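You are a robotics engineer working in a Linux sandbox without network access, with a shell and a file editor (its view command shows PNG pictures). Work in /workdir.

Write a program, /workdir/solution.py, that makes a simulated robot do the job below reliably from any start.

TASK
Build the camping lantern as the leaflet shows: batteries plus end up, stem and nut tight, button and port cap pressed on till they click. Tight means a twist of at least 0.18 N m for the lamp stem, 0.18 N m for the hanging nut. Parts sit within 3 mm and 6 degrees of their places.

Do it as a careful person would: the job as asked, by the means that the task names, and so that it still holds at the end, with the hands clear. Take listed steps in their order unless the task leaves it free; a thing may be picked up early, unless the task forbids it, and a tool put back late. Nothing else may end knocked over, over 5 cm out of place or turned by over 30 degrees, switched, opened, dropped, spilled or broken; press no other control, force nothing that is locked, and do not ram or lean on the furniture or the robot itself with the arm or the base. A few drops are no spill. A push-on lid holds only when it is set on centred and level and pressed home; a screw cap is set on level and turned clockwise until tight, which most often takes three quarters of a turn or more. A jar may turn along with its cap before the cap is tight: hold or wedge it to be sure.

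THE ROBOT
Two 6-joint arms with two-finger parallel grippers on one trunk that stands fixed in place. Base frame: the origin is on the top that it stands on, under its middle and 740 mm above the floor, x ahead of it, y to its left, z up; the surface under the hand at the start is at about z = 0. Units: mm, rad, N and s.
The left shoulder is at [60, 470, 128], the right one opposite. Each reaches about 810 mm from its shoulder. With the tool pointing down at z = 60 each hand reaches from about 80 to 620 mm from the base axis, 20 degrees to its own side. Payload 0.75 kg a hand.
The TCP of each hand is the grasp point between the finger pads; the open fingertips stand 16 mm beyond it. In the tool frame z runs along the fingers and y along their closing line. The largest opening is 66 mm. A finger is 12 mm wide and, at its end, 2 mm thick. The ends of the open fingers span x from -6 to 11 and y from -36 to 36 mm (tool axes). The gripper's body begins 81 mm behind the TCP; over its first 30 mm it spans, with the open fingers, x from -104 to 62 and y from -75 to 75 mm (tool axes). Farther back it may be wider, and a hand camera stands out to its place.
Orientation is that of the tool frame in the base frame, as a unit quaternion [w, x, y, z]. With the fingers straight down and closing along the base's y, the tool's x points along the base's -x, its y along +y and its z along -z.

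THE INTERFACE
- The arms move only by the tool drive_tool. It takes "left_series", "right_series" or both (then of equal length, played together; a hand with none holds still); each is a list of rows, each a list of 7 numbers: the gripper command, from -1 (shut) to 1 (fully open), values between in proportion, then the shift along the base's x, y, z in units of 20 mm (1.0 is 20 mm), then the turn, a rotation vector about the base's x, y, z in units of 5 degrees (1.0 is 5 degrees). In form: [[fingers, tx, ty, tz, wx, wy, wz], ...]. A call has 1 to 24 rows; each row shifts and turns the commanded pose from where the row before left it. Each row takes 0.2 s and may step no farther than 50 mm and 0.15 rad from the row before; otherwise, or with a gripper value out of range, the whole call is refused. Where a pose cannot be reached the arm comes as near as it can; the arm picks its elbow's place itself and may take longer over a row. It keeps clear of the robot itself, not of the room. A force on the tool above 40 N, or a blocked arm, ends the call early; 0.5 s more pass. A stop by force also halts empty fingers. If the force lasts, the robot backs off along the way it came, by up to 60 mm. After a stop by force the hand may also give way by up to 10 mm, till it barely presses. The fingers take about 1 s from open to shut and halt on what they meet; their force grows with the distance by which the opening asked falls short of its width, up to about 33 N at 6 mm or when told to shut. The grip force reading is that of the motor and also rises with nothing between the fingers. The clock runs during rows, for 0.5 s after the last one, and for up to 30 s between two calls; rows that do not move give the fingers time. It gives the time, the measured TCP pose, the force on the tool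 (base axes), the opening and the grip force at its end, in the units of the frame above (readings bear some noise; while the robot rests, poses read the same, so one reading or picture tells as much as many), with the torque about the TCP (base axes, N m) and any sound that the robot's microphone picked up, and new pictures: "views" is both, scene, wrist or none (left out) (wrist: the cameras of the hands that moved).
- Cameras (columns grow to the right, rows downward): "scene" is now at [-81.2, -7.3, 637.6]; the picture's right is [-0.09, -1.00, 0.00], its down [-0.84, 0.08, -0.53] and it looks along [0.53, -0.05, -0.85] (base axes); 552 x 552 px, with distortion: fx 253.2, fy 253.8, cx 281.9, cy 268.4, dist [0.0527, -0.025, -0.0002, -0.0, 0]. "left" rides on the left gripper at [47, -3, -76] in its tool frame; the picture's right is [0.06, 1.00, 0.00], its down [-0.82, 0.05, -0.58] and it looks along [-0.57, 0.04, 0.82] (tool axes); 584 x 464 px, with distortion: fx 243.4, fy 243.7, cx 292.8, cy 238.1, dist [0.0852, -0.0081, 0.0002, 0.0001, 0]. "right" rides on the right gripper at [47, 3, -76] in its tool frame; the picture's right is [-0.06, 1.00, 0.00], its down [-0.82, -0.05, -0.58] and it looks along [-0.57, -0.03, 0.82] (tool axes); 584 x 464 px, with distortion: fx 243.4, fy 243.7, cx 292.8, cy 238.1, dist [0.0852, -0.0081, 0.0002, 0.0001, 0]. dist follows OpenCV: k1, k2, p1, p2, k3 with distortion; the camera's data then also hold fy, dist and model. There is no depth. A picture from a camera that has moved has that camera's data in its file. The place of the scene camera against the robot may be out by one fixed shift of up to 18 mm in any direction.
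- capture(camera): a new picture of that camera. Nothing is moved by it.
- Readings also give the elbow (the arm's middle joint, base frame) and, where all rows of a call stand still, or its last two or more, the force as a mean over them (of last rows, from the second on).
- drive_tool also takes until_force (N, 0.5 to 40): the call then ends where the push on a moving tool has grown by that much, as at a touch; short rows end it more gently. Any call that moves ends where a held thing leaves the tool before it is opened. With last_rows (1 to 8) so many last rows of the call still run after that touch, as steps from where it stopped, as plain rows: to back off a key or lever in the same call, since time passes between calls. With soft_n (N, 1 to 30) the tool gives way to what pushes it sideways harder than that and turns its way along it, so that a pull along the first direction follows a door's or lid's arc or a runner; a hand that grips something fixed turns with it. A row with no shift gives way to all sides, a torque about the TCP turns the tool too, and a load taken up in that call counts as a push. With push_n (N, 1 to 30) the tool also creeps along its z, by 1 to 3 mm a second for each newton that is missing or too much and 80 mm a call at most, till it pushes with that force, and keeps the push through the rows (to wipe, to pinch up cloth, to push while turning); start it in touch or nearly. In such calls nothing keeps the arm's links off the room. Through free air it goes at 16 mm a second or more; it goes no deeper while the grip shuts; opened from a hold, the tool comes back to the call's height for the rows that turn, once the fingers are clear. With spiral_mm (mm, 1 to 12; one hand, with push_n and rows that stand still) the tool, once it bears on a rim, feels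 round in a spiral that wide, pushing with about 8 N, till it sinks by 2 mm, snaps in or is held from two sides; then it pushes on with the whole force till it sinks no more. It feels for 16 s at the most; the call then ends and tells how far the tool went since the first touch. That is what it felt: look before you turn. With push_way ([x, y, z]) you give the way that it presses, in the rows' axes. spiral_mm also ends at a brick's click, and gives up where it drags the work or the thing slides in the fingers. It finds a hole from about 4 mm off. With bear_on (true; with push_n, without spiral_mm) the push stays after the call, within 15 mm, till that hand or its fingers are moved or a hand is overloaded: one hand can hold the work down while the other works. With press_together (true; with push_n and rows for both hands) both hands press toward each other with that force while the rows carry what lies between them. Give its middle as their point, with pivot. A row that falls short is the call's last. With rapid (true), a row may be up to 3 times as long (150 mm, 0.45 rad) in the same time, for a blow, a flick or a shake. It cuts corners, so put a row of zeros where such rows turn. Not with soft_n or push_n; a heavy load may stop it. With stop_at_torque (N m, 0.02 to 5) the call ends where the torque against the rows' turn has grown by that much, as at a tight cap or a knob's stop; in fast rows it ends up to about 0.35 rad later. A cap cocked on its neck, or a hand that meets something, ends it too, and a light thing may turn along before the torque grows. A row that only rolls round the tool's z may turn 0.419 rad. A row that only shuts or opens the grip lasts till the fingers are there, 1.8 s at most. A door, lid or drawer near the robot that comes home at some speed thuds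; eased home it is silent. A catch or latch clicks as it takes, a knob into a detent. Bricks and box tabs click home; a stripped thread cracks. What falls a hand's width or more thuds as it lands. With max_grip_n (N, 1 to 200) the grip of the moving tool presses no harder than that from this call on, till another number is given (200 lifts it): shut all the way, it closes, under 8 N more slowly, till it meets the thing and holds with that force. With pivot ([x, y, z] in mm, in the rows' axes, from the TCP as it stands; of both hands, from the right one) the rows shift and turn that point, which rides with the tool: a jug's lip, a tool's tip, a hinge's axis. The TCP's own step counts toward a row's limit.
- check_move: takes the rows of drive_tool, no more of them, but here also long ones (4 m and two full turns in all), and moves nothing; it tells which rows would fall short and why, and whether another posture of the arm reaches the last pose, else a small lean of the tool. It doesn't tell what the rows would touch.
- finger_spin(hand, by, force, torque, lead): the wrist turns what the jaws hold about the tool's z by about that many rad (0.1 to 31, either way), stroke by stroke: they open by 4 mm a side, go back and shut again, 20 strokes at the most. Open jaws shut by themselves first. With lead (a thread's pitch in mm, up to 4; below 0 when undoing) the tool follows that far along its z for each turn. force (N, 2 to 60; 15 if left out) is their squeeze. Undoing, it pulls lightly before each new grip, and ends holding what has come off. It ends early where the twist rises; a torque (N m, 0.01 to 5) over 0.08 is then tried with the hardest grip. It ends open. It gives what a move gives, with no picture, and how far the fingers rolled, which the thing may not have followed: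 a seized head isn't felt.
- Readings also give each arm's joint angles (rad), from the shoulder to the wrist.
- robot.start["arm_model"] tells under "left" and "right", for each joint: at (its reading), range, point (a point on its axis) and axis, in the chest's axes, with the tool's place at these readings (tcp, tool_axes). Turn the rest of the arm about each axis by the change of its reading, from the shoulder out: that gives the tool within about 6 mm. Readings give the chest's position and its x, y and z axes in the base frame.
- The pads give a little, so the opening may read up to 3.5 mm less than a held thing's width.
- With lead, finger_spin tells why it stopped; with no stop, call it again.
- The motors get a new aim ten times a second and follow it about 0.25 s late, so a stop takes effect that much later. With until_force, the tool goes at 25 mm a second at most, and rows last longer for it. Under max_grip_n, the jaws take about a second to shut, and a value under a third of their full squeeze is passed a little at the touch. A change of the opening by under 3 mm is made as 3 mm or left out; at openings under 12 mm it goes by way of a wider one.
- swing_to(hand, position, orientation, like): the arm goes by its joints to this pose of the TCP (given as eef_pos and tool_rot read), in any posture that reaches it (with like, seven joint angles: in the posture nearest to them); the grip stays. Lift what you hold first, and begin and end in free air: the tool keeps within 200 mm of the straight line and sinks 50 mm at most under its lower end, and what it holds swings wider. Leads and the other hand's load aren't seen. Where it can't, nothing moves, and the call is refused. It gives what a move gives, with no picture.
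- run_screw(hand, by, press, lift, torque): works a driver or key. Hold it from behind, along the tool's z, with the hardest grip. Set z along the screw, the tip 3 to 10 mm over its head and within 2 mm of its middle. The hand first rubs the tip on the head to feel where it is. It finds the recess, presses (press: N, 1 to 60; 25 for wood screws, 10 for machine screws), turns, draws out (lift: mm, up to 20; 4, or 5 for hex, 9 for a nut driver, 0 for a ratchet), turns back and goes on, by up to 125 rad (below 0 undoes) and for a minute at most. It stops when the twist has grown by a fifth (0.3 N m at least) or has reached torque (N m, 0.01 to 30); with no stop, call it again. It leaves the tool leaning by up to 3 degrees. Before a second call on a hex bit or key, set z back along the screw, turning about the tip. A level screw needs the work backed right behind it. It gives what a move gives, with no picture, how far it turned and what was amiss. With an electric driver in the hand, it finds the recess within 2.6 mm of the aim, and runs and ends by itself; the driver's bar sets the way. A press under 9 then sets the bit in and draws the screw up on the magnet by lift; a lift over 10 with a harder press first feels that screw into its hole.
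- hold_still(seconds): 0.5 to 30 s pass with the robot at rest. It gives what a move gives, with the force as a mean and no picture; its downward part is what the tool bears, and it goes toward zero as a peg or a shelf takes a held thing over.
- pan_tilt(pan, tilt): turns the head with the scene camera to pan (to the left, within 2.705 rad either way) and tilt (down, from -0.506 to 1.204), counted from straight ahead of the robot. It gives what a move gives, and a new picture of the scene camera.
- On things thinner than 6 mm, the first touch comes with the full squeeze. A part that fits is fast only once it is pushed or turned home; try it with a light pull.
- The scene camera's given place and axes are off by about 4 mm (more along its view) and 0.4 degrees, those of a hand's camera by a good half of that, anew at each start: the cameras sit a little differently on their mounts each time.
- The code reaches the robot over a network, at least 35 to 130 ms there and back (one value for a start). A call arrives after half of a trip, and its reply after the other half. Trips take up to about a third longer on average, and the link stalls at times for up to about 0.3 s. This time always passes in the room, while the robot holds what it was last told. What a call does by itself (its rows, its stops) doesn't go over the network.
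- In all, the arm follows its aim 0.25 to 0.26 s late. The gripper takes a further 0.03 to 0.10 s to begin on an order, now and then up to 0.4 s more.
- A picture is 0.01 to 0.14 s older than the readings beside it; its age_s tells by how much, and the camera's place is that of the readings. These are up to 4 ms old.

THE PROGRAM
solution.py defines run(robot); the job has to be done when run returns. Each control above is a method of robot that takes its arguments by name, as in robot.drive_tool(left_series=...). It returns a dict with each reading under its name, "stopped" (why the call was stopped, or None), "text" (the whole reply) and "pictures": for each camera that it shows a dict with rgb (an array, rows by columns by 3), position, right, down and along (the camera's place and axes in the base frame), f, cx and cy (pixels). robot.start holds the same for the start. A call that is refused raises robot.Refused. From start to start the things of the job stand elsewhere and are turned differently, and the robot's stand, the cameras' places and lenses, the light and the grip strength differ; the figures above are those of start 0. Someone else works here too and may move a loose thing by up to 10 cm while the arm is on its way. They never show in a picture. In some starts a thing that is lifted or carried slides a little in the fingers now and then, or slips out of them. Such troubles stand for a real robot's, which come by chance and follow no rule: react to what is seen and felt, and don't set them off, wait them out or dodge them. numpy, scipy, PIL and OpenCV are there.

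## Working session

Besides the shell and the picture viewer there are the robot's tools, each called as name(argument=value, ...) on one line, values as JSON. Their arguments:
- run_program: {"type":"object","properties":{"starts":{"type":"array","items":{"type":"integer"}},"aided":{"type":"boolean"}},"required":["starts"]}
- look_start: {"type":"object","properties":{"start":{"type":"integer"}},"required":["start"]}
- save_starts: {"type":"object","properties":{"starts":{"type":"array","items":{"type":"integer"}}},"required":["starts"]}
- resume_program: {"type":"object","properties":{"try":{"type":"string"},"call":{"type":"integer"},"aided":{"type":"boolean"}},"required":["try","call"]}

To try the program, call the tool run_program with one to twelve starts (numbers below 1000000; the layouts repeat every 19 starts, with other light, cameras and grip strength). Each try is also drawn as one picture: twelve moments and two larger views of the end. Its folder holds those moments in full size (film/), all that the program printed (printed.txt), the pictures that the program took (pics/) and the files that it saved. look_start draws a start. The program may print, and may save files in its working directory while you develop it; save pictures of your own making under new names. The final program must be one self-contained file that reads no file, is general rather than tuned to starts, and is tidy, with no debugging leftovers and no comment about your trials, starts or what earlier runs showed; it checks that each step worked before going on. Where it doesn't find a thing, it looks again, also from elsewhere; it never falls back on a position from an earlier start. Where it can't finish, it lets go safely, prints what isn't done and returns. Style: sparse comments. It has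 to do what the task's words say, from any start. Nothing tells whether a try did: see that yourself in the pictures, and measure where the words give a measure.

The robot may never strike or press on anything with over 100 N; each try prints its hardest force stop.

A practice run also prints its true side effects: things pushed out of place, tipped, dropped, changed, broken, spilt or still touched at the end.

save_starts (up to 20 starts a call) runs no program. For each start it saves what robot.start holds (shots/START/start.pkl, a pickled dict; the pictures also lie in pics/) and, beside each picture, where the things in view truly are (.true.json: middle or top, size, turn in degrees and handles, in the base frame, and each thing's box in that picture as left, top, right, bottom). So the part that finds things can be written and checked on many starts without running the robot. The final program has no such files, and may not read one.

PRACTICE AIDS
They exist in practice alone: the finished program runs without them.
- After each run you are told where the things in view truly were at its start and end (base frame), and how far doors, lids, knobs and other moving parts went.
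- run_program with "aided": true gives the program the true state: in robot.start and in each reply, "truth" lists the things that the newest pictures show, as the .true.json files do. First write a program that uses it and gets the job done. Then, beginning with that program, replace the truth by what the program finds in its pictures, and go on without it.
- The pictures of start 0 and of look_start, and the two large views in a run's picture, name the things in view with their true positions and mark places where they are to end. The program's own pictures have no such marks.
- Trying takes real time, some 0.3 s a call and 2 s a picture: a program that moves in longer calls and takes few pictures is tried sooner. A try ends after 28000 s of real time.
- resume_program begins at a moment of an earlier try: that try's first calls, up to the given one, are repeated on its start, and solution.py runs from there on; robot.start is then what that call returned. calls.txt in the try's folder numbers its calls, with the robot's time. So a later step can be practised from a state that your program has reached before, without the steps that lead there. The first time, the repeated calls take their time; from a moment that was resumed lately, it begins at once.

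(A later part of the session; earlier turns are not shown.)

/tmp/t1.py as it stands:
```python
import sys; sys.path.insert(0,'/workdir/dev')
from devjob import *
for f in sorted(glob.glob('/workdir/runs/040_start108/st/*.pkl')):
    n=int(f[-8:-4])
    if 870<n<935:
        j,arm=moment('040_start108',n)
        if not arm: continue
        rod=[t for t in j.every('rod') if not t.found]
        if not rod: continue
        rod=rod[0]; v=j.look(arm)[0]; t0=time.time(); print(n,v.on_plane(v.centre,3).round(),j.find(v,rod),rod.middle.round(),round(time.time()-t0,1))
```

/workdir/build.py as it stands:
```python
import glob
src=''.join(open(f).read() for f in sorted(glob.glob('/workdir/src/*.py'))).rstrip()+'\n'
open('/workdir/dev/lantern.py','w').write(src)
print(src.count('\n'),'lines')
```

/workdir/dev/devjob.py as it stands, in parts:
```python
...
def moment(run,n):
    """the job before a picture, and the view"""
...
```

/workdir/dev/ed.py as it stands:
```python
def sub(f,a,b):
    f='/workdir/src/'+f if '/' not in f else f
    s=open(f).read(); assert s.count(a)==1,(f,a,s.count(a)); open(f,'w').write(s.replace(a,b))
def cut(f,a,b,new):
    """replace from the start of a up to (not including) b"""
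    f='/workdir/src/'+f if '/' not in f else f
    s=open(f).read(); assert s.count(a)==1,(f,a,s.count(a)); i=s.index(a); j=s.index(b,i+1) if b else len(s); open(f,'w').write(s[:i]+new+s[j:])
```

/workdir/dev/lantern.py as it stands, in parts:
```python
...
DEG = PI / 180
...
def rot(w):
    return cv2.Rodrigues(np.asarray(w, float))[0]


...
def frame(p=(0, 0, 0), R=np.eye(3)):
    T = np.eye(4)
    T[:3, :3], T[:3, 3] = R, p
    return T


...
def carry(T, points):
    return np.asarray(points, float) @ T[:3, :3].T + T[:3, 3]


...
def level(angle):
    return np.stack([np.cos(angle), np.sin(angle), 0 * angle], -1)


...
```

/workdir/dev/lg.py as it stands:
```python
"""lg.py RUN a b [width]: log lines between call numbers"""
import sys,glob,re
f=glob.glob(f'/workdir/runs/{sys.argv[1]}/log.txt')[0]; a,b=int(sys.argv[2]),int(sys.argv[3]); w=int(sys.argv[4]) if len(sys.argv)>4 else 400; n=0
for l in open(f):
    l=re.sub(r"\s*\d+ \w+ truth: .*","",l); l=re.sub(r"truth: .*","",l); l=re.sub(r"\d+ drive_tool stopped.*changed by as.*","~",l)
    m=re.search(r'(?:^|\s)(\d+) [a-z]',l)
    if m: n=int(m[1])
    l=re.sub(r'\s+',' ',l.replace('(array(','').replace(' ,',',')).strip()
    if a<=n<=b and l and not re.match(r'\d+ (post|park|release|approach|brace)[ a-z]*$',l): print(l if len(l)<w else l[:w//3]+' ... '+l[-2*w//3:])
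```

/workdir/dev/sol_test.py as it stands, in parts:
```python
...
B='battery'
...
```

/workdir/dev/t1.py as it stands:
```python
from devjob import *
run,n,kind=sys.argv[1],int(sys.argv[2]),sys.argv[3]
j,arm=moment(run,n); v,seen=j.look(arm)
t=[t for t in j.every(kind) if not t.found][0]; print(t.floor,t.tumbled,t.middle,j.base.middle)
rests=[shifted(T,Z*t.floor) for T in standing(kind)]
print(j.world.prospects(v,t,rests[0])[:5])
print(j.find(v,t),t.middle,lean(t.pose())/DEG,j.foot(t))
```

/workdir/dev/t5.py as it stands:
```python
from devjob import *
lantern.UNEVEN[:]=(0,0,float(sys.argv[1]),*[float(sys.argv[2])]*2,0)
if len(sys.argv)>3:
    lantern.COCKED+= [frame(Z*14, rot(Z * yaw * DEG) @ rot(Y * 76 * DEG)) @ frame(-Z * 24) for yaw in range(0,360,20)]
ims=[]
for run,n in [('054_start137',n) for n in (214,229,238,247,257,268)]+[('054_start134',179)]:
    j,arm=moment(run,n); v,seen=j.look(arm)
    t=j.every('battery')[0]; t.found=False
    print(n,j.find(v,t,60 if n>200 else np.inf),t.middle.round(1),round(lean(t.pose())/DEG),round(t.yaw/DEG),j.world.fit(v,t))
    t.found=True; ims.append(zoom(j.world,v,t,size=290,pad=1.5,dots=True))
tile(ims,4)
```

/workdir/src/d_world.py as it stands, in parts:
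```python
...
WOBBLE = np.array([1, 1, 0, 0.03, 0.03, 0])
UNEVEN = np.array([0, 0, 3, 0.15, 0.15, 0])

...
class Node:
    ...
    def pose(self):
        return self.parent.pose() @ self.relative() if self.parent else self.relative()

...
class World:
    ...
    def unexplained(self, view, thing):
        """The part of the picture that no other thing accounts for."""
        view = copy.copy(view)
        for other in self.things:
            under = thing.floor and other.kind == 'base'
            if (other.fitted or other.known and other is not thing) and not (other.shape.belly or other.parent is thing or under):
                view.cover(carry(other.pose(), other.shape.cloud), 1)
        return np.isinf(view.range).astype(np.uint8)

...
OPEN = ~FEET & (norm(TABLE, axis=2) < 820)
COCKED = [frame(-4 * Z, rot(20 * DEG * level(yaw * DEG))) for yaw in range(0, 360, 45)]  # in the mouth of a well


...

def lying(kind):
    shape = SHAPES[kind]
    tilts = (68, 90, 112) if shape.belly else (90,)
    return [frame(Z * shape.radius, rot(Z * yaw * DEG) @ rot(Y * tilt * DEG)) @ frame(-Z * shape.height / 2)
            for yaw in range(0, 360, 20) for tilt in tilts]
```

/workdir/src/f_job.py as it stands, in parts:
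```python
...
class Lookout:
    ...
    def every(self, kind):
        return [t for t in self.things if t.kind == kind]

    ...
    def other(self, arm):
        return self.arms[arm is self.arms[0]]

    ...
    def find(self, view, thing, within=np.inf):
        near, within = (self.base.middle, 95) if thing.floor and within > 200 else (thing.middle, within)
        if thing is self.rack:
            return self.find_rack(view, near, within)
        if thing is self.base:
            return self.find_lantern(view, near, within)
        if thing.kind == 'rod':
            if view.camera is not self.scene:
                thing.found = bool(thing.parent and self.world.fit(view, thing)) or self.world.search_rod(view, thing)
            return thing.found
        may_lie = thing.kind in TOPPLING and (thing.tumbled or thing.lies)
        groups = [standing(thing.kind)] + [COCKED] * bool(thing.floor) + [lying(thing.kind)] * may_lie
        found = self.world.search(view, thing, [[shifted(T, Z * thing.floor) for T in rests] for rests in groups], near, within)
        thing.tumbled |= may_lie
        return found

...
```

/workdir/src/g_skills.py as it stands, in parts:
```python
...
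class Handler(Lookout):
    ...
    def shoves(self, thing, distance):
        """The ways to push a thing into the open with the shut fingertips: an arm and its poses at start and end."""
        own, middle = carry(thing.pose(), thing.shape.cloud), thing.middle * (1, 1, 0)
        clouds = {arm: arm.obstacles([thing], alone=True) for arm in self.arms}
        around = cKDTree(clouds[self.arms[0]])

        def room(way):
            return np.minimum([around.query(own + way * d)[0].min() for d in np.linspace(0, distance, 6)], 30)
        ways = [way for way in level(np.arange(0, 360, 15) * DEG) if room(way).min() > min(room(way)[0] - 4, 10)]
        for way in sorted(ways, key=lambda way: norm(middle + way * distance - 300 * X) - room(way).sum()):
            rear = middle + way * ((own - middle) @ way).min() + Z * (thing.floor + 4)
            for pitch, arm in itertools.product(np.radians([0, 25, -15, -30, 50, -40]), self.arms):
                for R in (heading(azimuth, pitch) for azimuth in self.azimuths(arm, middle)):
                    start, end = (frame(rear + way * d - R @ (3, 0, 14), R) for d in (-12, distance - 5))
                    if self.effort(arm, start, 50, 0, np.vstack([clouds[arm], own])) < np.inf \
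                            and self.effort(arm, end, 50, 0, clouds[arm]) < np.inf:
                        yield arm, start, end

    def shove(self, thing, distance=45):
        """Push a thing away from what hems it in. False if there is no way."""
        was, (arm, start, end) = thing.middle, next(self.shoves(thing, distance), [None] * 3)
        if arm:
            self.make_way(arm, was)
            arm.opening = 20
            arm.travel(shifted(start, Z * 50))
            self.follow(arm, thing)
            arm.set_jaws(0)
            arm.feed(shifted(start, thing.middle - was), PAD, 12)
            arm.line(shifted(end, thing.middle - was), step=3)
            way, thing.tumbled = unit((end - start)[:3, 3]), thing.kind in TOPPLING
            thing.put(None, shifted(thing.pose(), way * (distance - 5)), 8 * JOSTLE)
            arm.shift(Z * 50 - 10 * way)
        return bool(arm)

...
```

View /workdir/v/z.png

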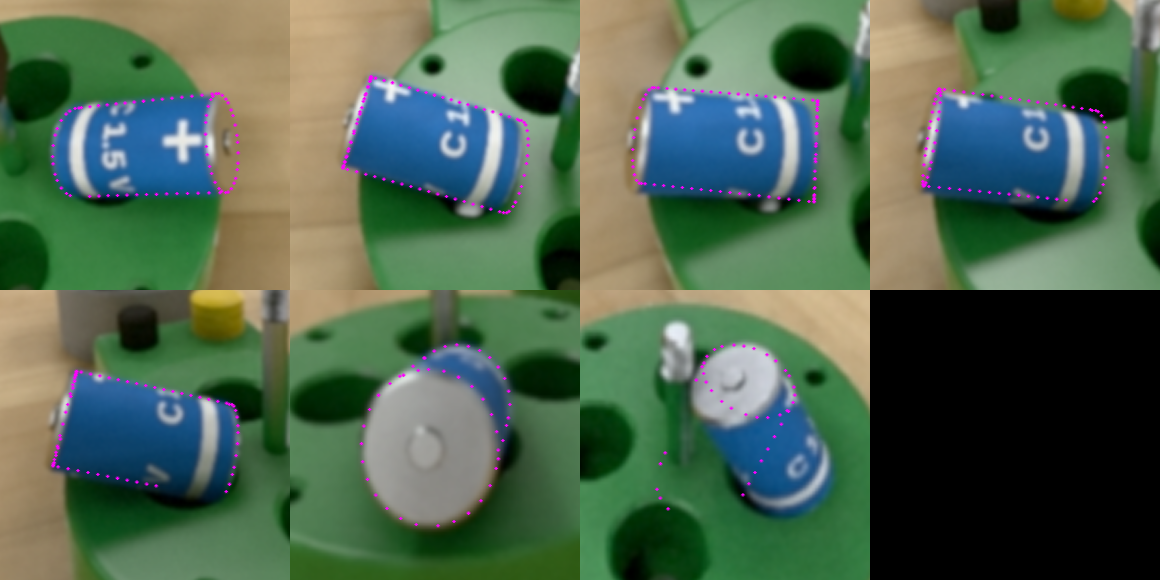

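```bash
cd /workdir/dev; python - <<'E'
from ed import *
sub('d_world.py',"under = thing.floor and other.kind == 'base'","under = thing.floor and (other.kind == 'base' or other is thing)")
sub('d_world.py',"UNEVEN = np.array([0, 0, 3,","UNEVEN = np.array([0, 0, 1,")
sub('d_world.py',"""COCKED = [frame(-4 * Z, rot(20 * DEG * level(yaw * DEG))) for yaw in range(0, 360, 45)]  # in the mouth of a well
""","")
sub('d_world.py',"""def lying(kind):""",'''def cocked():
    """The ways in which a battery can be caught in the mouth of a well."""
    return [frame(Z * z, rot(Z * yaw * DEG) @ rot(Y * tilt * DEG)) @ frame(-24 * Z)
            for yaw in range(0, 360, 20) for tilt, z in ((22, 19), (72, 14))]


def lying(kind):''')
sub('f_job.py',"[COCKED] * bool(thing.floor)","[cocked()] * bool(thing.floor and thing.kind == 'battery')")
E
cd ..; python build.py; cd dev;python t5.py 1 .15; python t1.py 053_start129 384 battery 2>&1 | tail -1; python lg.py 054_start134 224 262 120 | grep hunt
```

```text
2239 lines
214 True [181.  -58.6  53.2] 67 -106 0.73352563
229 True [181.9 -56.9  54. ] 73 -107 0.68169576
238 True [182.  -56.3  54. ] 77 -107 0.62031776
247 True [181.2 -57.7  52.8] 73 -107 0.6510482
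257 True [179.7 -58.1  53.3] 70 -105 0.66920376
268 True [180.9 -58.5  53.9] 70 -105 0.9461819
179 True [217.  -14.8  59.1] 23 141 0.87337434
IndexError: list index out of range
224 hunt battery TROUBLE the battery is nowhere to be seen
```

View /workdir/v/z.png

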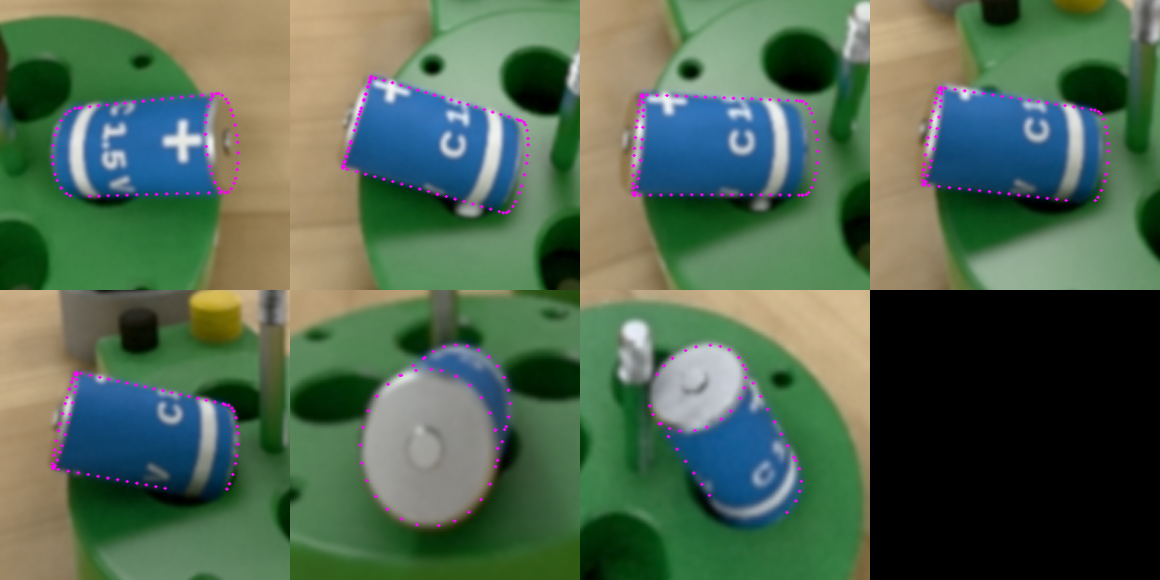

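run_program(starts=[134,137])

```text
start 134: the program ran to its end; ended at 1477 s after 987 calls; force stops 0; side effects: none; picture: runs/055_start134/film.png
truly, at the start (base frame, mm): lantern base middle [188.0, -11.0, 50.0], turned -43.0 degrees; large battery middle [328.0, -215.0, 25.0], turned -156.0 degrees; guard rod middle [320.0, 348.0, 88.0], turned -80.0 degrees; large battery middle [122.0, 197.0, 25.0], turned 13.0 degrees; guard rod middle [362.0, 356.0, 88.0], turned -80.0 degrees; large battery middle [290.0, 272.0, 25.0], turned -177.0 degrees; guard rod middle [405.0, 364.0, 88.0], turned -80.0 degrees; large battery middle [348.0, 287.0, 25.0], turned -30.0 degrees; guard rod middle [447.0, 372.0, 88.0], turned -80.0 degrees; battery cover middle [393.0, 185.0, 23.0], turned -19.0 degrees; diffuser tube middle [106.0, 257.0, 37.0], turned 58.0 degrees; globe seal middle [443.0, -160.0, 4.0], turned 2.0 degrees; lantern globe middle [572.0, -185.0, 50.0], turned -9.0 degrees; reflector disc middle [372.0, -8.0, 12.0], turned -151.0 degrees; lantern hood middle [597.0, -352.0, 20.0], turned 158.0 degrees; lamp stem middle [502.0, 382.0, 76.0], turned -80.0 degrees
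truly, at the end (base frame, mm): lantern base middle [218.0, -21.0, 50.0], turned -34.0 degrees; large battery middle [245.0, 19.0, 37.0], turned -135.0 degrees; guard rod middle [320.0, 348.0, 88.0], turned -80.0 degrees; large battery middle [205.0, 12.0, 37.0], turned 68.0 degrees; guard rod middle [362.0, 356.0, 88.0], turned -80.0 degrees; large battery middle [225.0, -56.0, 55.0], turned -113.0 degrees; guard rod middle [405.0, 364.0, 88.0], turned -80.0 degrees; large battery middle [253.0, -21.0, 37.0], turned -46.0 degrees; guard rod middle [447.0, 372.0, 88.0], turned -80.0 degrees; battery cover middle [393.0, 185.0, 23.0], turned -19.0 degrees; diffuser tube middle [106.0, 257.0, 37.0], turned 58.0 degrees; globe seal middle [443.0, -160.0, 4.0], turned 2.0 degrees; lantern globe middle [572.0, -185.0, 50.0], turned -9.0 degrees; reflector disc middle [373.0, -19.0, 12.0], turned -162.0 degrees; lantern hood middle [597.0, -352.0, 20.0], turned 158.0 degrees; lamp stem middle [502.0, 382.0, 76.0], turned -80.0 degrees
159 TEST DROP battery (7, 0)
165 install battery TROUBLE test drop
300 TEST DROP battery (-6, 4)
308 install battery TROUBLE test drop
331 confirm l battery TROUBLE the battery fell off
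395 move battery [155. -26.  51.]
406 shove battery (True, array([144.,  14.,  52.]))
406 install battery TROUBLE the battery is hard to get at
466 move battery [139.  17.  55.]
479 shove battery (True, array([177.,   6.,  54.]))
479 install battery TROUBLE the battery is hard to get at
525 move battery [148.  13.  52.]
535 shove battery (True, array([179., -14.,  52.]))
535 install battery TROUBLE the battery is hard to get at
591 move battery [142. -18.  51.]
601 shove battery (True, array([183., -20.,  51.]))
601 install battery TROUBLE the battery is hard to get at
658 move battery [177.  -3.  51.]
673 shove battery (True, array([157.,  33.,  51.]))
673 install battery TROUBLE the battery is hard to get at
729 move battery [141.  27.  50.]
741 shove battery (True, array([159., -11.,  51.]))
741 install battery TROUBLE the battery is hard to get at
799 move battery [167.   0.  51.]
815 shove battery (True, array([195., -28.,  52.]))
815 install battery TROUBLE the battery is hard to get at
849 move battery [180.  -9.  59.]
861 shove battery (True, array([221., -10.,  61.]))
861 install battery TROUBLE the battery is hard to get at
909 move battery [163. -37.  53.]
921 shove battery (True, array([202., -49.,  54.]))
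921 install battery TROUBLE the battery is hard to get at
952 move battery [199. -48.  55.]
987 move reflector [370. -21.   0.]
987 install battery TROUBLE the battery is hard to get at
Stopped because the battery is hard to get at. Not done: battery, last check of the rods.
END 987
MARK 987

start 137: the program ran to its end; ended at 894 s after 488 calls; force stops 0; side effects: none; picture: runs/055_start137/film.png
truly, at the start (base frame, mm): lantern base middle [232.0, -30.0, 50.0], turned -94.0 degrees; large battery middle [345.0, -108.0, 25.0], turned 90.0 degrees; guard rod middle [228.0, 303.0, 88.0], turned -92.0 degrees; large battery middle [366.0, 413.0, 25.0], turned -43.0 degrees; guard rod middle [271.0, 301.0, 88.0], turned -92.0 degrees; large battery middle [417.0, 225.0, 25.0], turned -116.0 degrees; guard rod middle [314.0, 300.0, 88.0], turned -92.0 degrees; large battery middle [185.0, 169.0, 25.0], turned -29.0 degrees; guard rod middle [357.0, 298.0, 88.0], turned -92.0 degrees; battery cover middle [286.0, 120.0, 23.0], turned 13.0 degrees; diffuser tube middle [441.0, 410.0, 37.0], turned 179.0 degrees; globe seal middle [-25.0, -219.0, 4.0], turned -15.0 degrees; lantern globe middle [461.0, -298.0, 50.0], turned -24.0 degrees; reflector disc middle [227.0, -300.0, 12.0], turned -115.0 degrees; lantern hood middle [429.0, -449.0, 20.0], turned -83.0 degrees; lamp stem middle [413.0, 296.0, 76.0], turned -92.0 degrees
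truly, at the end (base frame, mm): lantern base middle [169.0, -19.0, 50.0], turned -95.0 degrees; large battery middle [192.0, 8.0, 37.0], turned 171.0 degrees; guard rod middle [228.0, 303.0, 88.0], turned -92.0 degrees; large battery middle [187.0, -50.0, 37.0], turned 80.0 degrees; guard rod middle [271.0, 301.0, 88.0], turned -92.0 degrees; large battery middle [161.0, -18.0, 37.0], turned 140.0 degrees; guard rod middle [314.0, 300.0, 88.0], turned -92.0 degrees; large battery middle [219.0, -24.0, 37.0], turned 45.0 degrees; guard rod middle [357.0, 298.0, 88.0], turned -92.0 degrees; battery cover middle [286.0, 120.0, 23.0], turned 13.0 degrees; diffuser tube middle [441.0, 410.0, 37.0], turned 179.0 degrees; globe seal middle [-25.0, -219.0, 4.0], turned -15.0 degrees; lantern globe middle [461.0, -298.0, 50.0], turned -24.0 degrees; reflector disc middle [227.0, -300.0, 12.0], turned -115.0 degrees; lantern hood middle [429.0, -449.0, 20.0], turned -83.0 degrees; lamp stem middle [413.0, 296.0, 76.0], turned -92.0 degrees
49 move base [186. -18.  -0.]
174 TEST DROP battery (-7, 0)
180 install battery TROUBLE test drop
203 confirm l battery TROUBLE the battery fell off
327 TEST DROP battery (0, 9)
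331 install battery TROUBLE test drop
357 confirm r battery TROUBLE the battery fell off
397 move battery [130. 116.  13.]
397 install battery TROUBLE the battery had to be moved
END 488
MARK 488
```

```bash
cd /workdir/dev; python - <<'E'
from ed import *
sub('g_skills.py',"""        around = cKDTree(clouds[self.arms[0]])
""","""        around = cKDTree([p for p in clouds[self.arms[0]] if not thing.floor or p[2] > thing.floor + 5])
""")
E
cd ..; python build.py; cd dev; python lg.py 055_start134 331 480 120 | grep -E "hunt|shove"; cat > t6.py <<'E'
from devjob import *
import time
for n in map(int,sys.argv[2:]):
    j,arm=moment(sys.argv[1],n); t=[t for t in j.every('battery') if not t.done][0]; t0=time.time()
    arm,a,b=next(j.shoves(t,45)); B=inv(j.base.pose())
    print(n,carry(B,t.middle).round(),round((t.yaw-j.base.yaw)/DEG),arm.name,(B[:3,:3]@(b-a)[:3,3]).round(),round(time.time()-t0))
E
python t6.py 055_start134 400 472 & python t6.py 055_start134 530 666; wait
```

```text
2239 lines
331 hunt battery [166. -47. 52.] lean 87 yaw -63
395 shove battery
406 shove battery (True, array([144., 14., 52.]))
409 hunt battery
412 hunt battery [150. -4. 53.] lean 96 yaw -62
466 shove battery
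479 shove battery (True, array([177., 6., 54.]))
400 [ 10. -57.  52.] -20 right [-44.  28.   0.] 8
472 [-31. -36.  53.] -19 left [ 50. -15.   0.] 0
530 [-24. -29.  52.] 2 left [52. -2.  0.] 4
666 [ -0. -27.  53.] -16 right [-51.  -9.   0.] 14
```

```bash
cd /workdir/dev; python - <<'E'
from ed import *
sub('g_skills.py','''    def shove(self, thing, distance=45):
        """Push a thing away from what hems it in. False if there is no way."""
''','''    def shove(self, thing):
        """Push a thing away from what hems it in, or off the base. False if there is no way."""
        distance = 90 if thing.floor else 45
''')
E
grep -n "shove(" ../src/*.py; cd ..; python build.py; cd dev; sed -i 's/t,45/t,90/' t6.py; python t6.py 055_start134 400 472 & python t6.py 055_start134 530 666; wait; cd ..; cp dev/lantern.py keep/lantern_056.py; rm -rf keep/src_052; cp -r src keep/src_056; cp dev/lantern.py solution.py; rm -rf runs/05[2-5]_*/st
```

```text
../src/g_skills.py:202:    def shove(self, thing):
../src/h_build.py:177:        if not (nearest and self.clear_away(nearest, 120, thing.pose()) or self.loose(thing) and self.shove(thing)):
../src/h_build.py:179:                self.shove(self.base)
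2240 lines
530 [-24. -29.  52.] 2 left [97. -3.  0.] 6
666 [ -0. -27.  53.] -16 left [56. 79.  0.] 0
400 [ 10. -57.  52.] -20 left [ 93. -29.   0.] 7
472 [-31. -36.  53.] -19 right [-97.   4.   0.] 1
```

run_program(starts=[152,153,154,155,156,157,158,159,160,161,162,163])

```text
start 152: the program ran to its end; ended at 2526 s after 1394 calls; force stops 0; side effects: none; picture: runs/056_start152/film.png
truly, at the start (base frame, mm): lantern base middle [345.0, -82.0, 50.0], turned -79.0 degrees; large battery middle [230.0, 55.0, 25.0], turned -58.0 degrees; guard rod middle [188.0, 276.0, 88.0], turned -85.0 degrees; large battery middle [482.0, -76.0, 25.0], turned 81.0 degrees; guard rod middle [230.0, 280.0, 88.0], turned -85.0 degrees; large battery middle [443.0, 200.0, 25.0], turned 167.0 degrees; guard rod middle [273.0, 283.0, 88.0], turned -85.0 degrees; large battery middle [331.0, 96.0, 25.0], turned -145.0 degrees; guard rod middle [316.0, 287.0, 88.0], turned -85.0 degrees; battery cover middle [446.0, 74.0, 23.0], turned -88.0 degrees; diffuser tube middle [142.0, 130.0, 37.0], turned -80.0 degrees; globe seal middle [344.0, -464.0, 4.0], turned 83.0 degrees; lantern globe middle [455.0, -290.0, 50.0], turned -91.0 degrees; reflector disc middle [309.0, -289.0, 12.0], turned -91.0 degrees; lantern hood middle [574.0, -441.0, 20.0], turned 113.0 degrees; lamp stem middle [372.0, 292.0, 76.0], turned -85.0 degrees
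truly, at the end (base frame, mm): lantern base middle [243.0, 26.0, 50.0], turned -18.0 degrees; guard rod middle [274.0, -4.0, 100.0], turned -77.0 degrees; guard rod middle [201.0, 19.0, 100.0], turned 131.0 degrees; guard rod middle [224.0, 93.0, 100.0], turned -136.0 degrees; guard rod middle [298.0, 69.0, 100.0], turned 136.0 degrees; battery cover middle [249.0, 44.0, 65.0], turned -104.0 degrees; diffuser tube middle [249.0, 44.0, 125.0], turned -66.0 degrees; globe seal middle [249.0, 44.0, 74.0], turned -102.0 degrees; lantern globe middle [249.0, 44.0, 128.0], turned -8.0 degrees; reflector disc middle [249.0, 45.0, 183.0], turned -64.0 degrees; lantern hood middle [249.0, 45.0, 192.0], turned -177.0 degrees; lamp stem middle [249.0, 45.0, 156.0], turned -106.0 degrees; hanging nut middle [249.0, 45.0, 234.0], turned -151.0 degrees; dimmer button middle [206.0, -31.0, 51.0], turned -102.0 degrees; port cap middle [242.0, -42.0, 50.0], turned 86.0 degrees; rod holder middle [282.0, 285.0, 18.0], turned -85.0 degrees

start 153: the program ran to its end; ended at 2719 s after 1597 calls; force stops 0; side effects: none; picture: runs/056_start153/film.png
truly, at the start (base frame, mm): lantern base middle [188.0, -11.0, 50.0], turned -43.0 degrees; large battery middle [328.0, -215.0, 25.0], turned -156.0 degrees; guard rod middle [320.0, 348.0, 88.0], turned -80.0 degrees; large battery middle [122.0, 197.0, 25.0], turned 13.0 degrees; guard rod middle [362.0, 356.0, 88.0], turned -80.0 degrees; large battery middle [290.0, 272.0, 25.0], turned -177.0 degrees; guard rod middle [405.0, 364.0, 88.0], turned -80.0 degrees; large battery middle [348.0, 287.0, 25.0], turned -30.0 degrees; guard rod middle [447.0, 372.0, 88.0], turned -80.0 degrees; battery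 cover middle [393.0, 185.0, 23.0], turned -19.0 degrees; diffuser tube middle [106.0, 257.0, 37.0], turned 58.0 degrees; globe seal middle [443.0, -160.0, 4.0], turned 2.0 degrees; lantern globe middle [572.0, -185.0, 50.0], turned -9.0 degrees; reflector disc middle [372.0, -8.0, 12.0], turned -151.0 degrees; lantern hood middle [597.0, -352.0, 20.0], turned 158.0 degrees; lamp stem middle [502.0, 382.0, 76.0], turned -80.0 degrees
truly, at the end (base frame, mm): lantern base middle [187.0, -10.0, 50.0], turned -42.0 degrees; guard rod middle [204.0, -50.0, 100.0], turned -116.0 degrees; guard rod middle [146.0, 1.0, 100.0], turned -72.0 degrees; guard rod middle [197.0, 59.0, 100.0], turned -162.0 degrees; guard rod middle [255.0, 8.0, 100.0], turned -68.0 degrees; battery cover middle [200.0, 6.0, 65.0], turned -67.0 degrees; diffuser tube middle [200.0, 5.0, 125.0], turned 61.0 degrees; globe seal middle [200.0, 5.0, 74.0], turned -58.0 degrees; lantern globe middle [201.0, 6.0, 128.0], turned 37.0 degrees; reflector disc middle [201.0, 5.0, 183.0], turned -171.0 degrees; lantern hood middle [200.0, 5.0, 192.0], turned -147.0 degrees; lamp stem middle [200.0, 5.0, 156.0], turned -24.0 degrees; hanging nut middle [200.0, 5.0, 234.0], turned -135.0 degrees; dimmer button middle [130.0, -47.0, 51.0], turned -179.0 degrees; port cap middle [159.0, -72.0, 50.0], turned -156.0 degrees; rod holder middle [413.0, 366.0, 18.0], turned -80.0 degrees

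start 154: the program ran to its end; ended at 2569 s after 1636 calls; force stops 0; side effects: none; picture: runs/056_start154/film.png
truly, at the start (base frame, mm): lantern base middle [276.0, -69.0, 50.0], turned -94.0 degrees; large battery middle [162.0, 103.0, 25.0], turned 166.0 degrees; guard rod middle [298.0, 291.0, 88.0], turned -94.0 degrees; large battery middle [349.0, 379.0, 25.0], turned -118.0 degrees; guard rod middle [340.0, 288.0, 88.0], turned -94.0 degrees; large battery middle [58.0, 258.0, 25.0], turned 100.0 degrees; guard rod middle [383.0, 285.0, 88.0], turned -94.0 degrees; large battery middle [160.0, 36.0, 25.0], turned -27.0 degrees; guard rod middle [426.0, 283.0, 88.0], turned -94.0 degrees; battery cover middle [360.0, 136.0, 23.0], turned -94.0 degrees; diffuser tube middle [181.0, 322.0, 37.0], turned -18.0 degrees; globe seal middle [109.0, -204.0, 4.0], turned 130.0 degrees; lantern globe middle [380.0, -292.0, 50.0], turned -81.0 degrees; reflector disc middle [223.0, -376.0, 12.0], turned -85.0 degrees; lantern hood middle [379.0, -485.0, 20.0], turned 121.0 degrees; lamp stem middle [482.0, 279.0, 76.0], turned -94.0 degrees
truly, at the end (base frame, mm): lantern base middle [164.0, -23.0, 50.0], turned -80.0 degrees; guard rod middle [152.0, -67.0, 100.0], turned -172.0 degrees; guard rod middle [138.0, 12.0, 100.0], turned -129.0 degrees; guard rod middle [214.0, 26.0, 100.0], turned 129.0 degrees; guard rod middle [228.0, -50.0, 100.0], turned -144.0 degrees; battery cover middle [183.0, -19.0, 65.0], turned -124.0 degrees; diffuser tube middle [183.0, -21.0, 125.0], turned -49.0 degrees; globe seal middle [183.0, -19.0, 74.0], turned 142.0 degrees; lantern globe middle [184.0, -19.0, 128.0], turned -38.0 degrees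; lantern hood middle [183.0, -20.0, 192.0], turned -168.0 degrees; lamp stem middle [183.0, -19.0, 156.0], turned 139.0 degrees; hanging nut middle [183.0, -19.0, 234.0], turned 173.0 degrees; dimmer button middle [96.0, -17.0, 51.0], turned 21.0 degrees; port cap middle [103.0, -54.0, 50.0], turned -87.0 degrees; rod holder middle [392.0, 285.0, 18.0], turned -94.0 degrees

start 155: the program ran to its end; ended at 3305 s after 1905 calls; force stops 1, the hardest at 40 N; side effects: none; picture: runs/056_start155/film.png
truly, at the start (base frame, mm): lantern base middle [371.0, -70.0, 50.0], turned -94.0 degrees; large battery middle [205.0, -56.0, 25.0], turned -61.0 degrees; guard rod middle [250.0, 272.0, 88.0], turned -93.0 degrees; large battery middle [197.0, 127.0, 25.0], turned -175.0 degrees; guard rod middle [293.0, 270.0, 88.0], turned -93.0 degrees; large battery middle [261.0, 25.0, 25.0], turned -173.0 degrees; guard rod middle [335.0, 268.0, 88.0], turned -93.0 degrees; large battery middle [505.0, -87.0, 25.0], turned 36.0 degrees; guard rod middle [378.0, 266.0, 88.0], turned -93.0 degrees; battery cover middle [387.0, 123.0, 23.0], turned -80.0 degrees; diffuser tube middle [486.0, 77.0, 37.0], turned -136.0 degrees; globe seal middle [222.0, -167.0, 4.0], turned -97.0 degrees; lantern globe middle [403.0, -266.0, 50.0], turned 154.0 degrees; reflector disc middle [192.0, -359.0, 12.0], turned 95.0 degrees; lantern hood middle [492.0, -513.0, 20.0], turned 85.0 degrees; lamp stem middle [434.0, 263.0, 76.0], turned -93.0 degrees
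truly, at the end (base frame, mm): lantern base middle [184.0, 17.0, 50.0], turned -95.0 degrees; guard rod middle [162.0, -20.0, 100.0], turned 178.0 degrees; guard rod middle [168.0, 58.0, 100.0], turned -125.0 degrees; guard rod middle [245.0, 51.0, 100.0], turned 135.0 degrees; battery cover middle [204.0, 16.0, 65.0], turned -80.0 degrees; diffuser tube middle [204.0, 15.0, 125.0], turned -171.0 degrees; globe seal middle [204.0, 16.0, 74.0], turned 119.0 degrees; lantern globe middle [203.0, 15.0, 128.0], turned 177.0 degrees; lantern hood middle [203.0, 16.0, 192.0], turned 158.0 degrees; lamp stem middle [204.0, 16.0, 156.0], turned -111.0 degrees; hanging nut middle [204.0, 16.0, 234.0], turned -148.0 degrees; dimmer button middle [120.0, 41.0, 51.0], turned 7.0 degrees; port cap middle [117.0, 3.0, 50.0], turned 179.0 degrees; rod holder middle [343.0, 269.0, 18.0], turned -93.0 degrees

start 156: the program ran to its end; ended at 2647 s after 1477 calls; force stops 0; side effects: none; picture: runs/056_start156/film.png
truly, at the start (base frame, mm): lantern base middle [232.0, -30.0, 50.0], turned -94.0 degrees; large battery middle [345.0, -108.0, 25.0], turned 90.0 degrees; guard rod middle [228.0, 303.0, 88.0], turned -92.0 degrees; large battery middle [366.0, 413.0, 25.0], turned -43.0 degrees; guard rod middle [271.0, 301.0, 88.0], turned -92.0 degrees; large battery middle [417.0, 225.0, 25.0], turned -116.0 degrees; guard rod middle [314.0, 300.0, 88.0], turned -92.0 degrees; large battery middle [185.0, 169.0, 25.0], turned -29.0 degrees; guard rod middle [357.0, 298.0, 88.0], turned -92.0 degrees; battery cover middle [286.0, 120.0, 23.0], turned 13.0 degrees; diffuser tube middle [441.0, 410.0, 37.0], turned 179.0 degrees; globe seal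 middle [-25.0, -219.0, 4.0], turned -15.0 degrees; lantern globe middle [461.0, -298.0, 50.0], turned -24.0 degrees; reflector disc middle [227.0, -300.0, 12.0], turned -115.0 degrees; lantern hood middle [429.0, -449.0, 20.0], turned -83.0 degrees; lamp stem middle [413.0, 296.0, 76.0], turned -92.0 degrees
truly, at the end (base frame, mm): lantern base middle [175.0, -17.0, 50.0], turned -95.0 degrees; guard rod middle [154.0, -54.0, 100.0], turned -167.0 degrees; guard rod middle [160.0, 23.0, 100.0], turned -136.0 degrees; guard rod middle [236.0, 17.0, 100.0], turned 144.0 degrees; battery cover middle [195.0, -19.0, 65.0], turned -2.0 degrees; diffuser tube middle [195.0, -19.0, 125.0], turned 104.0 degrees; globe seal middle [195.0, -19.0, 74.0], turned 69.0 degrees; lantern globe middle [195.0, -18.0, 128.0], turned 14.0 degrees; reflector disc middle [194.0, -18.0, 183.0], turned -105.0 degrees; lantern hood middle [194.0, -18.0, 192.0], turned -12.0 degrees; lamp stem middle [195.0, -18.0, 156.0], turned -127.0 degrees; hanging nut middle [195.0, -18.0, 234.0], turned -163.0 degrees; dimmer button middle [112.0, 7.0, 51.0], turned -53.0 degrees; port cap middle [108.0, -31.0, 50.0], turned -38.0 degrees; rod holder middle [322.0, 300.0, 18.0], turned -92.0 degrees

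start 157: the program ran to its end; ended at 2867 s after 1672 calls; force stops 0; side effects: none; picture: runs/056_start157/film.png
truly, at the start (base frame, mm): lantern base middle [386.0, 32.0, 50.0], turned -93.0 degrees; large battery middle [523.0, 227.0, 25.0], turned 53.0 degrees; guard rod middle [419.0, 409.0, 88.0], turned -106.0 degrees; large battery middle [375.0, 475.0, 25.0], turned -31.0 degrees; guard rod middle [460.0, 397.0, 88.0], turned -106.0 degrees; large battery middle [485.0, -87.0, 25.0], turned -37.0 degrees; guard rod middle [501.0, 385.0, 88.0], turned -106.0 degrees; large battery middle [136.0, 250.0, 25.0], turned 24.0 degrees; guard rod middle [543.0, 373.0, 88.0], turned -106.0 degrees; battery cover middle [417.0, 191.0, 23.0], turned 36.0 degrees; diffuser tube middle [223.0, 172.0, 37.0], turned -166.0 degrees; globe seal middle [294.0, -195.0, 4.0], turned -34.0 degrees; lantern globe middle [534.0, -234.0, 50.0], turned -19.0 degrees; reflector disc middle [414.0, -179.0, 12.0], turned -1.0 degrees; lantern hood middle [447.0, -384.0, 20.0], turned 85.0 degrees; lamp stem middle [596.0, 357.0, 76.0], turned -106.0 degrees
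truly, at the end (base frame, mm): lantern base middle [226.0, 30.0, 50.0], turned -68.0 degrees; guard rod middle [223.0, -13.0, 100.0], turned 144.0 degrees; guard rod middle [194.0, 59.0, 100.0], turned -129.0 degrees; guard rod middle [266.0, 88.0, 100.0], turned 173.0 degrees; battery cover middle [245.0, 38.0, 65.0], turned 7.0 degrees; diffuser tube middle [244.0, 38.0, 125.0], turned -162.0 degrees; globe seal middle [245.0, 38.0, 74.0], turned 57.0 degrees; lantern globe middle [245.0, 37.0, 128.0], turned 29.0 degrees; lantern hood middle [244.0, 38.0, 192.0], turned 138.0 degrees; lamp stem middle [244.0, 38.0, 156.0], turned 163.0 degrees; hanging nut middle [244.0, 38.0, 234.0], turned 164.0 degrees; dimmer button middle [159.0, 23.0, 51.0], turned 14.0 degrees; port cap middle [173.0, -12.0, 50.0], turned -91.0 degrees; rod holder middle [509.0, 382.0, 18.0], turned -106.0 degrees

start 158: the program ran to its end; ended at 2927 s after 1746 calls; force stops 0; side effects: none; picture: runs/056_start158/film.png
truly, at the start (base frame, mm): lantern base middle [376.0, -88.0, 50.0], turned 114.0 degrees; large battery middle [130.0, 182.0, 25.0], turned -93.0 degrees; guard rod middle [302.0, 244.0, 88.0], turned -94.0 degrees; large battery middle [276.0, 90.0, 25.0], turned 28.0 degrees; guard rod middle [345.0, 241.0, 88.0], turned -94.0 degrees; large battery middle [202.0, 263.0, 25.0], turned -37.0 degrees; guard rod middle [388.0, 238.0, 88.0], turned -94.0 degrees; large battery middle [465.0, 373.0, 25.0], turned 157.0 degrees; guard rod middle [431.0, 234.0, 88.0], turned -94.0 degrees; battery cover middle [436.0, 96.0, 23.0], turned -116.0 degrees; diffuser tube middle [273.0, 166.0, 37.0], turned 127.0 degrees; globe seal middle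 [291.0, -285.0, 4.0], turned -79.0 degrees; lantern globe middle [503.0, -266.0, 50.0], turned -102.0 degrees; reflector disc middle [228.0, -409.0, 12.0], turned 86.0 degrees; lantern hood middle [552.0, -445.0, 20.0], turned 58.0 degrees; lamp stem middle [487.0, 230.0, 76.0], turned -94.0 degrees
truly, at the end (base frame, mm): lantern base middle [210.0, -25.0, 50.0], turned 83.0 degrees; guard rod middle [233.0, 11.0, 100.0], turned 171.0 degrees; guard rod middle [147.0, -56.0, 100.0], turned 176.0 degrees; guard rod middle [156.0, 20.0, 100.0], turned -128.0 degrees; battery cover middle [190.0, -22.0, 65.0], turned -128.0 degrees; diffuser tube middle [190.0, -22.0, 125.0], turned 68.0 degrees; globe seal middle [190.0, -22.0, 74.0], turned -52.0 degrees; lantern globe middle [190.0, -23.0, 128.0], turned -58.0 degrees; lantern hood middle [189.0, -23.0, 192.0], turned 122.0 degrees; lamp stem middle [190.0, -23.0, 156.0], turned -119.0 degrees; hanging nut middle [190.0, -23.0, 234.0], turned -96.0 degrees; dimmer button middle [272.0, -51.0, 51.0], turned -112.0 degrees; port cap middle [277.0, -13.0, 50.0], turned 80.0 degrees; rod holder middle [397.0, 238.0, 18.0], turned -95.0 degrees

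start 159: the program ran to its end; ended at 2656 s after 1714 calls; force stops 0; side effects: none; picture: runs/056_start159/film.png
truly, at the start (base frame, mm): lantern base middle [341.0, -94.0, 50.0], turned 79.0 degrees; large battery middle [382.0, 63.0, 25.0], turned -63.0 degrees; guard rod middle [287.0, 349.0, 88.0], turned -102.0 degrees; large battery middle [244.0, 242.0, 25.0], turned 97.0 degrees; guard rod middle [329.0, 341.0, 88.0], turned -102.0 degrees; large battery middle [230.0, 35.0, 25.0], turned -9.0 degrees; guard rod middle [371.0, 332.0, 88.0], turned -102.0 degrees; large battery middle [425.0, 231.0, 25.0], turned -60.0 degrees; guard rod middle [413.0, 323.0, 88.0], turned -102.0 degrees; battery cover middle [91.0, 148.0, 23.0], turned 70.0 degrees; diffuser tube middle [331.0, 442.0, 37.0], turned -175.0 degrees; globe seal middle [188.0, -94.0, 4.0], turned 137.0 degrees; lantern globe middle [537.0, -239.0, 50.0], turned 172.0 degrees; reflector disc middle [227.0, -499.0, 12.0], turned -155.0 degrees; lantern hood middle [566.0, -395.0, 20.0], turned 108.0 degrees; lamp stem middle [468.0, 312.0, 76.0], turned -102.0 degrees
truly, at the end (base frame, mm): lantern base middle [258.0, 27.0, 50.0], turned 63.0 degrees; guard rod middle [292.0, 52.0, 100.0], turned 137.0 degrees; guard rod middle [188.0, 19.0, 100.0], turned -88.0 degrees; guard rod middle [224.0, 88.0, 100.0], turned -149.0 degrees; battery cover middle [240.0, 37.0, 65.0], turned 85.0 degrees; diffuser tube middle [239.0, 35.0, 125.0], turned 125.0 degrees; globe seal middle [240.0, 37.0, 74.0], turned 132.0 degrees; lantern globe middle [240.0, 37.0, 128.0], turned -150.0 degrees; reflector disc middle [241.0, 36.0, 183.0], turned 22.0 degrees;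 lantern hood middle [241.0, 36.0, 192.0], turned -179.0 degrees; lamp stem middle [240.0, 36.0, 156.0], turned -126.0 degrees; hanging nut middle [240.0, 36.0, 234.0], turned -179.0 degrees; dimmer button middle [307.0, -19.0, 51.0], turned 171.0 degrees; port cap middle [325.0, 15.0, 50.0], turned 177.0 degrees; rod holder middle [380.0, 330.0, 18.0], turned -102.0 degrees

start 160: the program ran to its end; ended at 2435 s after 1292 calls; force stops 0; side effects: none; picture: runs/056_start160/film.png
truly, at the start (base frame, mm): lantern base middle [218.0, -64.0, 50.0], turned 30.0 degrees; large battery middle [335.0, 142.0, 25.0], turned 40.0 degrees; guard rod middle [215.0, 266.0, 88.0], turned -89.0 degrees; large battery middle [421.0, -12.0, 25.0], turned 60.0 degrees; guard rod middle [258.0, 267.0, 88.0], turned -89.0 degrees; large battery middle [171.0, 132.0, 25.0], turned -79.0 degrees; guard rod middle [301.0, 267.0, 88.0], turned -89.0 degrees; large battery middle [494.0, 284.0, 25.0], turned 106.0 degrees; guard rod middle [344.0, 268.0, 88.0], turned -89.0 degrees; battery cover middle [274.0, 403.0, 23.0], turned 42.0 degrees; diffuser tube middle [397.0, 94.0, 37.0], turned -145.0 degrees; globe seal middle [195.0, -286.0, 4.0], turned -55.0 degrees; lantern globe middle [538.0, -253.0, 50.0], turned -83.0 degrees; reflector disc middle [321.0, -296.0, 12.0], turned 87.0 degrees; lantern hood middle [473.0, -426.0, 20.0], turned 5.0 degrees; lamp stem middle [400.0, 269.0, 76.0], turned -89.0 degrees
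truly, at the end (base frame, mm): lantern base middle [196.0, -32.0, 50.0], turned 31.0 degrees; guard rod middle [238.0, -28.0, 100.0], turned -155.0 degrees; guard rod middle [133.0, -3.0, 100.0], turned -107.0 degrees; guard rod middle [198.0, 37.0, 100.0], turned 159.0 degrees; battery cover middle [185.0, -16.0, 65.0], turned -16.0 degrees; diffuser tube middle [185.0, -16.0, 125.0], turned -176.0 degrees; globe seal middle [185.0, -16.0, 74.0], turned 105.0 degrees; lantern globe middle [185.0, -15.0, 128.0], turned -12.0 degrees; reflector disc middle [186.0, -16.0, 183.0], turned 126.0 degrees; lantern hood middle [185.0, -16.0, 192.0], turned 75.0 degrees; lamp stem middle [185.0, -15.0, 156.0], turned -127.0 degrees; hanging nut middle [185.0, -15.0, 234.0], turned -114.0 degrees; dimmer button middle [214.0, -97.0, 51.0], turned 94.0 degrees; port cap middle [247.0, -77.0, 50.0], turned 139.0 degrees; rod holder middle [309.0, 269.0, 18.0], turned -89.0 degrees

start 161: the program ran to its end; ended at 2686 s after 1488 calls; force stops 0; side effects: none; picture: runs/056_start161/film.png
truly, at the start (base frame, mm): lantern base middle [295.0, 1.0, 50.0], turned -82.0 degrees; large battery middle [148.0, 82.0, 25.0], turned -116.0 degrees; guard rod middle [240.0, 296.0, 88.0], turned -108.0 degrees; large battery middle [445.0, 133.0, 25.0], turned 20.0 degrees; guard rod middle [281.0, 283.0, 88.0], turned -108.0 degrees; large battery middle [308.0, 124.0, 25.0], turned 137.0 degrees; guard rod middle [322.0, 269.0, 88.0], turned -108.0 degrees; large battery middle [397.0, 515.0, 25.0], turned -88.0 degrees; guard rod middle [363.0, 256.0, 88.0], turned -108.0 degrees; battery cover middle [47.0, 226.0, 23.0], turned -80.0 degrees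; diffuser tube middle [176.0, 177.0, 37.0], turned -111.0 degrees; globe seal middle [221.0, -366.0, 4.0], turned -97.0 degrees; lantern globe middle [118.0, -166.0, 50.0], turned 135.0 degrees; reflector disc middle [256.0, -229.0, 12.0], turned -174.0 degrees; lantern hood middle [532.0, -238.0, 20.0], turned -143.0 degrees; lamp stem middle [416.0, 238.0, 76.0], turned -108.0 degrees
truly, at the end (base frame, mm): lantern base middle [234.0, 39.0, 50.0], turned -57.0 degrees; guard rod middle [240.0, -3.0, 100.0], turned -174.0 degrees; guard rod middle [197.0, 61.0, 100.0], turned -89.0 degrees; guard rod middle [262.0, 103.0, 100.0], turned -179.0 degrees; battery cover middle [251.0, 50.0, 65.0], turned -39.0 degrees; diffuser tube middle [250.0, 49.0, 125.0], turned -97.0 degrees; globe seal middle [251.0, 50.0, 74.0], turned -131.0 degrees; lantern globe middle [251.0, 51.0, 128.0], turned 161.0 degrees; reflector disc middle [251.0, 50.0, 183.0], turned 139.0 degrees; lantern hood middle [250.0, 51.0, 192.0], turned -88.0 degrees; lamp stem middle [250.0, 50.0, 156.0], turned -104.0 degrees; hanging nut middle [250.0, 50.0, 234.0], turned -115.0 degrees; dimmer button middle [169.0, 19.0, 51.0], turned 78.0 degrees; port cap middle [190.0, -13.0, 50.0], turned 171.0 degrees; rod holder middle [330.0, 267.0, 18.0], turned -108.0 degrees

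start 162: the program ran to its end; ended at 3117 s after 1801 calls; force stops 0; side effects: none; picture: runs/056_start162/film.png
truly, at the start (base frame, mm): lantern base middle [307.0, -18.0, 50.0], turned -108.0 degrees; large battery middle [133.0, 95.0, 25.0], turned 69.0 degrees; guard rod middle [218.0, 299.0, 88.0], turned -94.0 degrees; large battery middle [206.0, 371.0, 25.0], turned -41.0 degrees; guard rod middle [260.0, 296.0, 88.0], turned -94.0 degrees; large battery middle [346.0, 420.0, 25.0], turned 15.0 degrees; guard rod middle [303.0, 293.0, 88.0], turned -94.0 degrees; large battery middle [229.0, -137.0, 25.0], turned 103.0 degrees; guard rod middle [346.0, 289.0, 88.0], turned -94.0 degrees; battery cover middle [355.0, 178.0, 23.0], turned -93.0 degrees; diffuser tube middle [112.0, 275.0, 37.0], turned 37.0 degrees; globe seal middle [78.0, -239.0, 4.0], turned 20.0 degrees; lantern globe middle [385.0, -198.0, 50.0], turned -91.0 degrees; reflector disc middle [265.0, -240.0, 12.0], turned -83.0 degrees; lantern hood middle [491.0, -358.0, 20.0], turned -19.0 degrees; lamp stem middle [402.0, 285.0, 76.0], turned -94.0 degrees
truly, at the end (base frame, mm): lantern base middle [171.0, -11.0, 50.0], turned -117.0 degrees; guard rod middle [137.0, -37.0, 100.0], turned 136.0 degrees; guard rod middle [172.0, 31.0, 100.0], turned -140.0 degrees; guard rod middle [240.0, -4.0, 100.0], turned 137.0 degrees; battery cover middle [189.0, -21.0, 65.0], turned -115.0 degrees; diffuser tube middle [188.0, -21.0, 125.0], turned 33.0 degrees; globe seal middle [189.0, -20.0, 74.0], turned 126.0 degrees; lantern globe middle [189.0, -21.0, 128.0], turned -47.0 degrees; reflector disc middle [189.0, -21.0, 183.0], turned -72.0 degrees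; lantern hood middle [188.0, -21.0, 192.0], turned 38.0 degrees; lamp stem middle [188.0, -20.0, 156.0], turned -132.0 degrees; hanging nut middle [188.0, -20.0, 234.0], turned -145.0 degrees; dimmer button middle [121.0, 34.0, 51.0], turned 60.0 degrees; port cap middle [104.0, 0.0, 50.0], turned -130.0 degrees; rod holder middle [312.0, 292.0, 18.0], turned -94.0 degrees

start 163: the program ran to its end; ended at 2455 s after 1378 calls; force stops 0; side effects: none; picture: runs/056_start163/film.png
truly, at the start (base frame, mm): lantern base middle [276.0, 39.0, 50.0], turned -92.0 degrees; large battery middle [103.0, 78.0, 25.0], turned -3.0 degrees; guard rod middle [235.0, 314.0, 88.0], turned -87.0 degrees; large battery middle [360.0, 132.0, 25.0], turned 152.0 degrees; guard rod middle [278.0, 316.0, 88.0], turned -87.0 degrees; large battery middle [90.0, 211.0, 25.0], turned -104.0 degrees; guard rod middle [321.0, 319.0, 88.0], turned -87.0 degrees; large battery middle [171.0, 190.0, 25.0], turned 71.0 degrees; guard rod middle [363.0, 321.0, 88.0], turned -87.0 degrees; battery cover middle [360.0, 217.0, 23.0], turned -87.0 degrees; diffuser tube middle [312.0, 525.0, 37.0], turned 55.0 degrees; globe seal middle [357.0, -179.0, 4.0], turned 167.0 degrees; lantern globe middle [488.0, -241.0, 50.0], turned 155.0 degrees; reflector disc middle [218.0, -136.0, 12.0], turned -125.0 degrees; lantern hood middle [305.0, -424.0, 20.0], turned -29.0 degrees; lamp stem middle [419.0, 324.0, 76.0], turned -87.0 degrees
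truly, at the end (base frame, mm): lantern base middle [230.0, 37.0, 50.0], turned -88.0 degrees; guard rod middle [213.0, -3.0, 100.0], turned -162.0 degrees; guard rod middle [210.0, 75.0, 100.0], turned -130.0 degrees; guard rod middle [287.0, 77.0, 100.0], turned 146.0 degrees; battery cover middle [250.0, 38.0, 65.0], turned -119.0 degrees; diffuser tube middle [250.0, 37.0, 125.0], turned -19.0 degrees; globe seal middle [250.0, 38.0, 74.0], turned 87.0 degrees; lantern globe middle [250.0, 39.0, 128.0], turned -116.0 degrees; reflector disc middle [250.0, 38.0, 183.0], turned -128.0 degrees; lantern hood middle [250.0, 38.0, 192.0], turned 14.0 degrees; lamp stem middle [250.0, 38.0, 156.0], turned -128.0 degrees; hanging nut middle [250.0, 38.0, 234.0], turned -145.0 degrees; dimmer button middle [165.0, 53.0, 51.0], turned -25.0 degrees; port cap middle [166.0, 15.0, 50.0], turned -174.0 degrees; rod holder middle [326.0, 320.0, 18.0], turned -87.0 degrees
```

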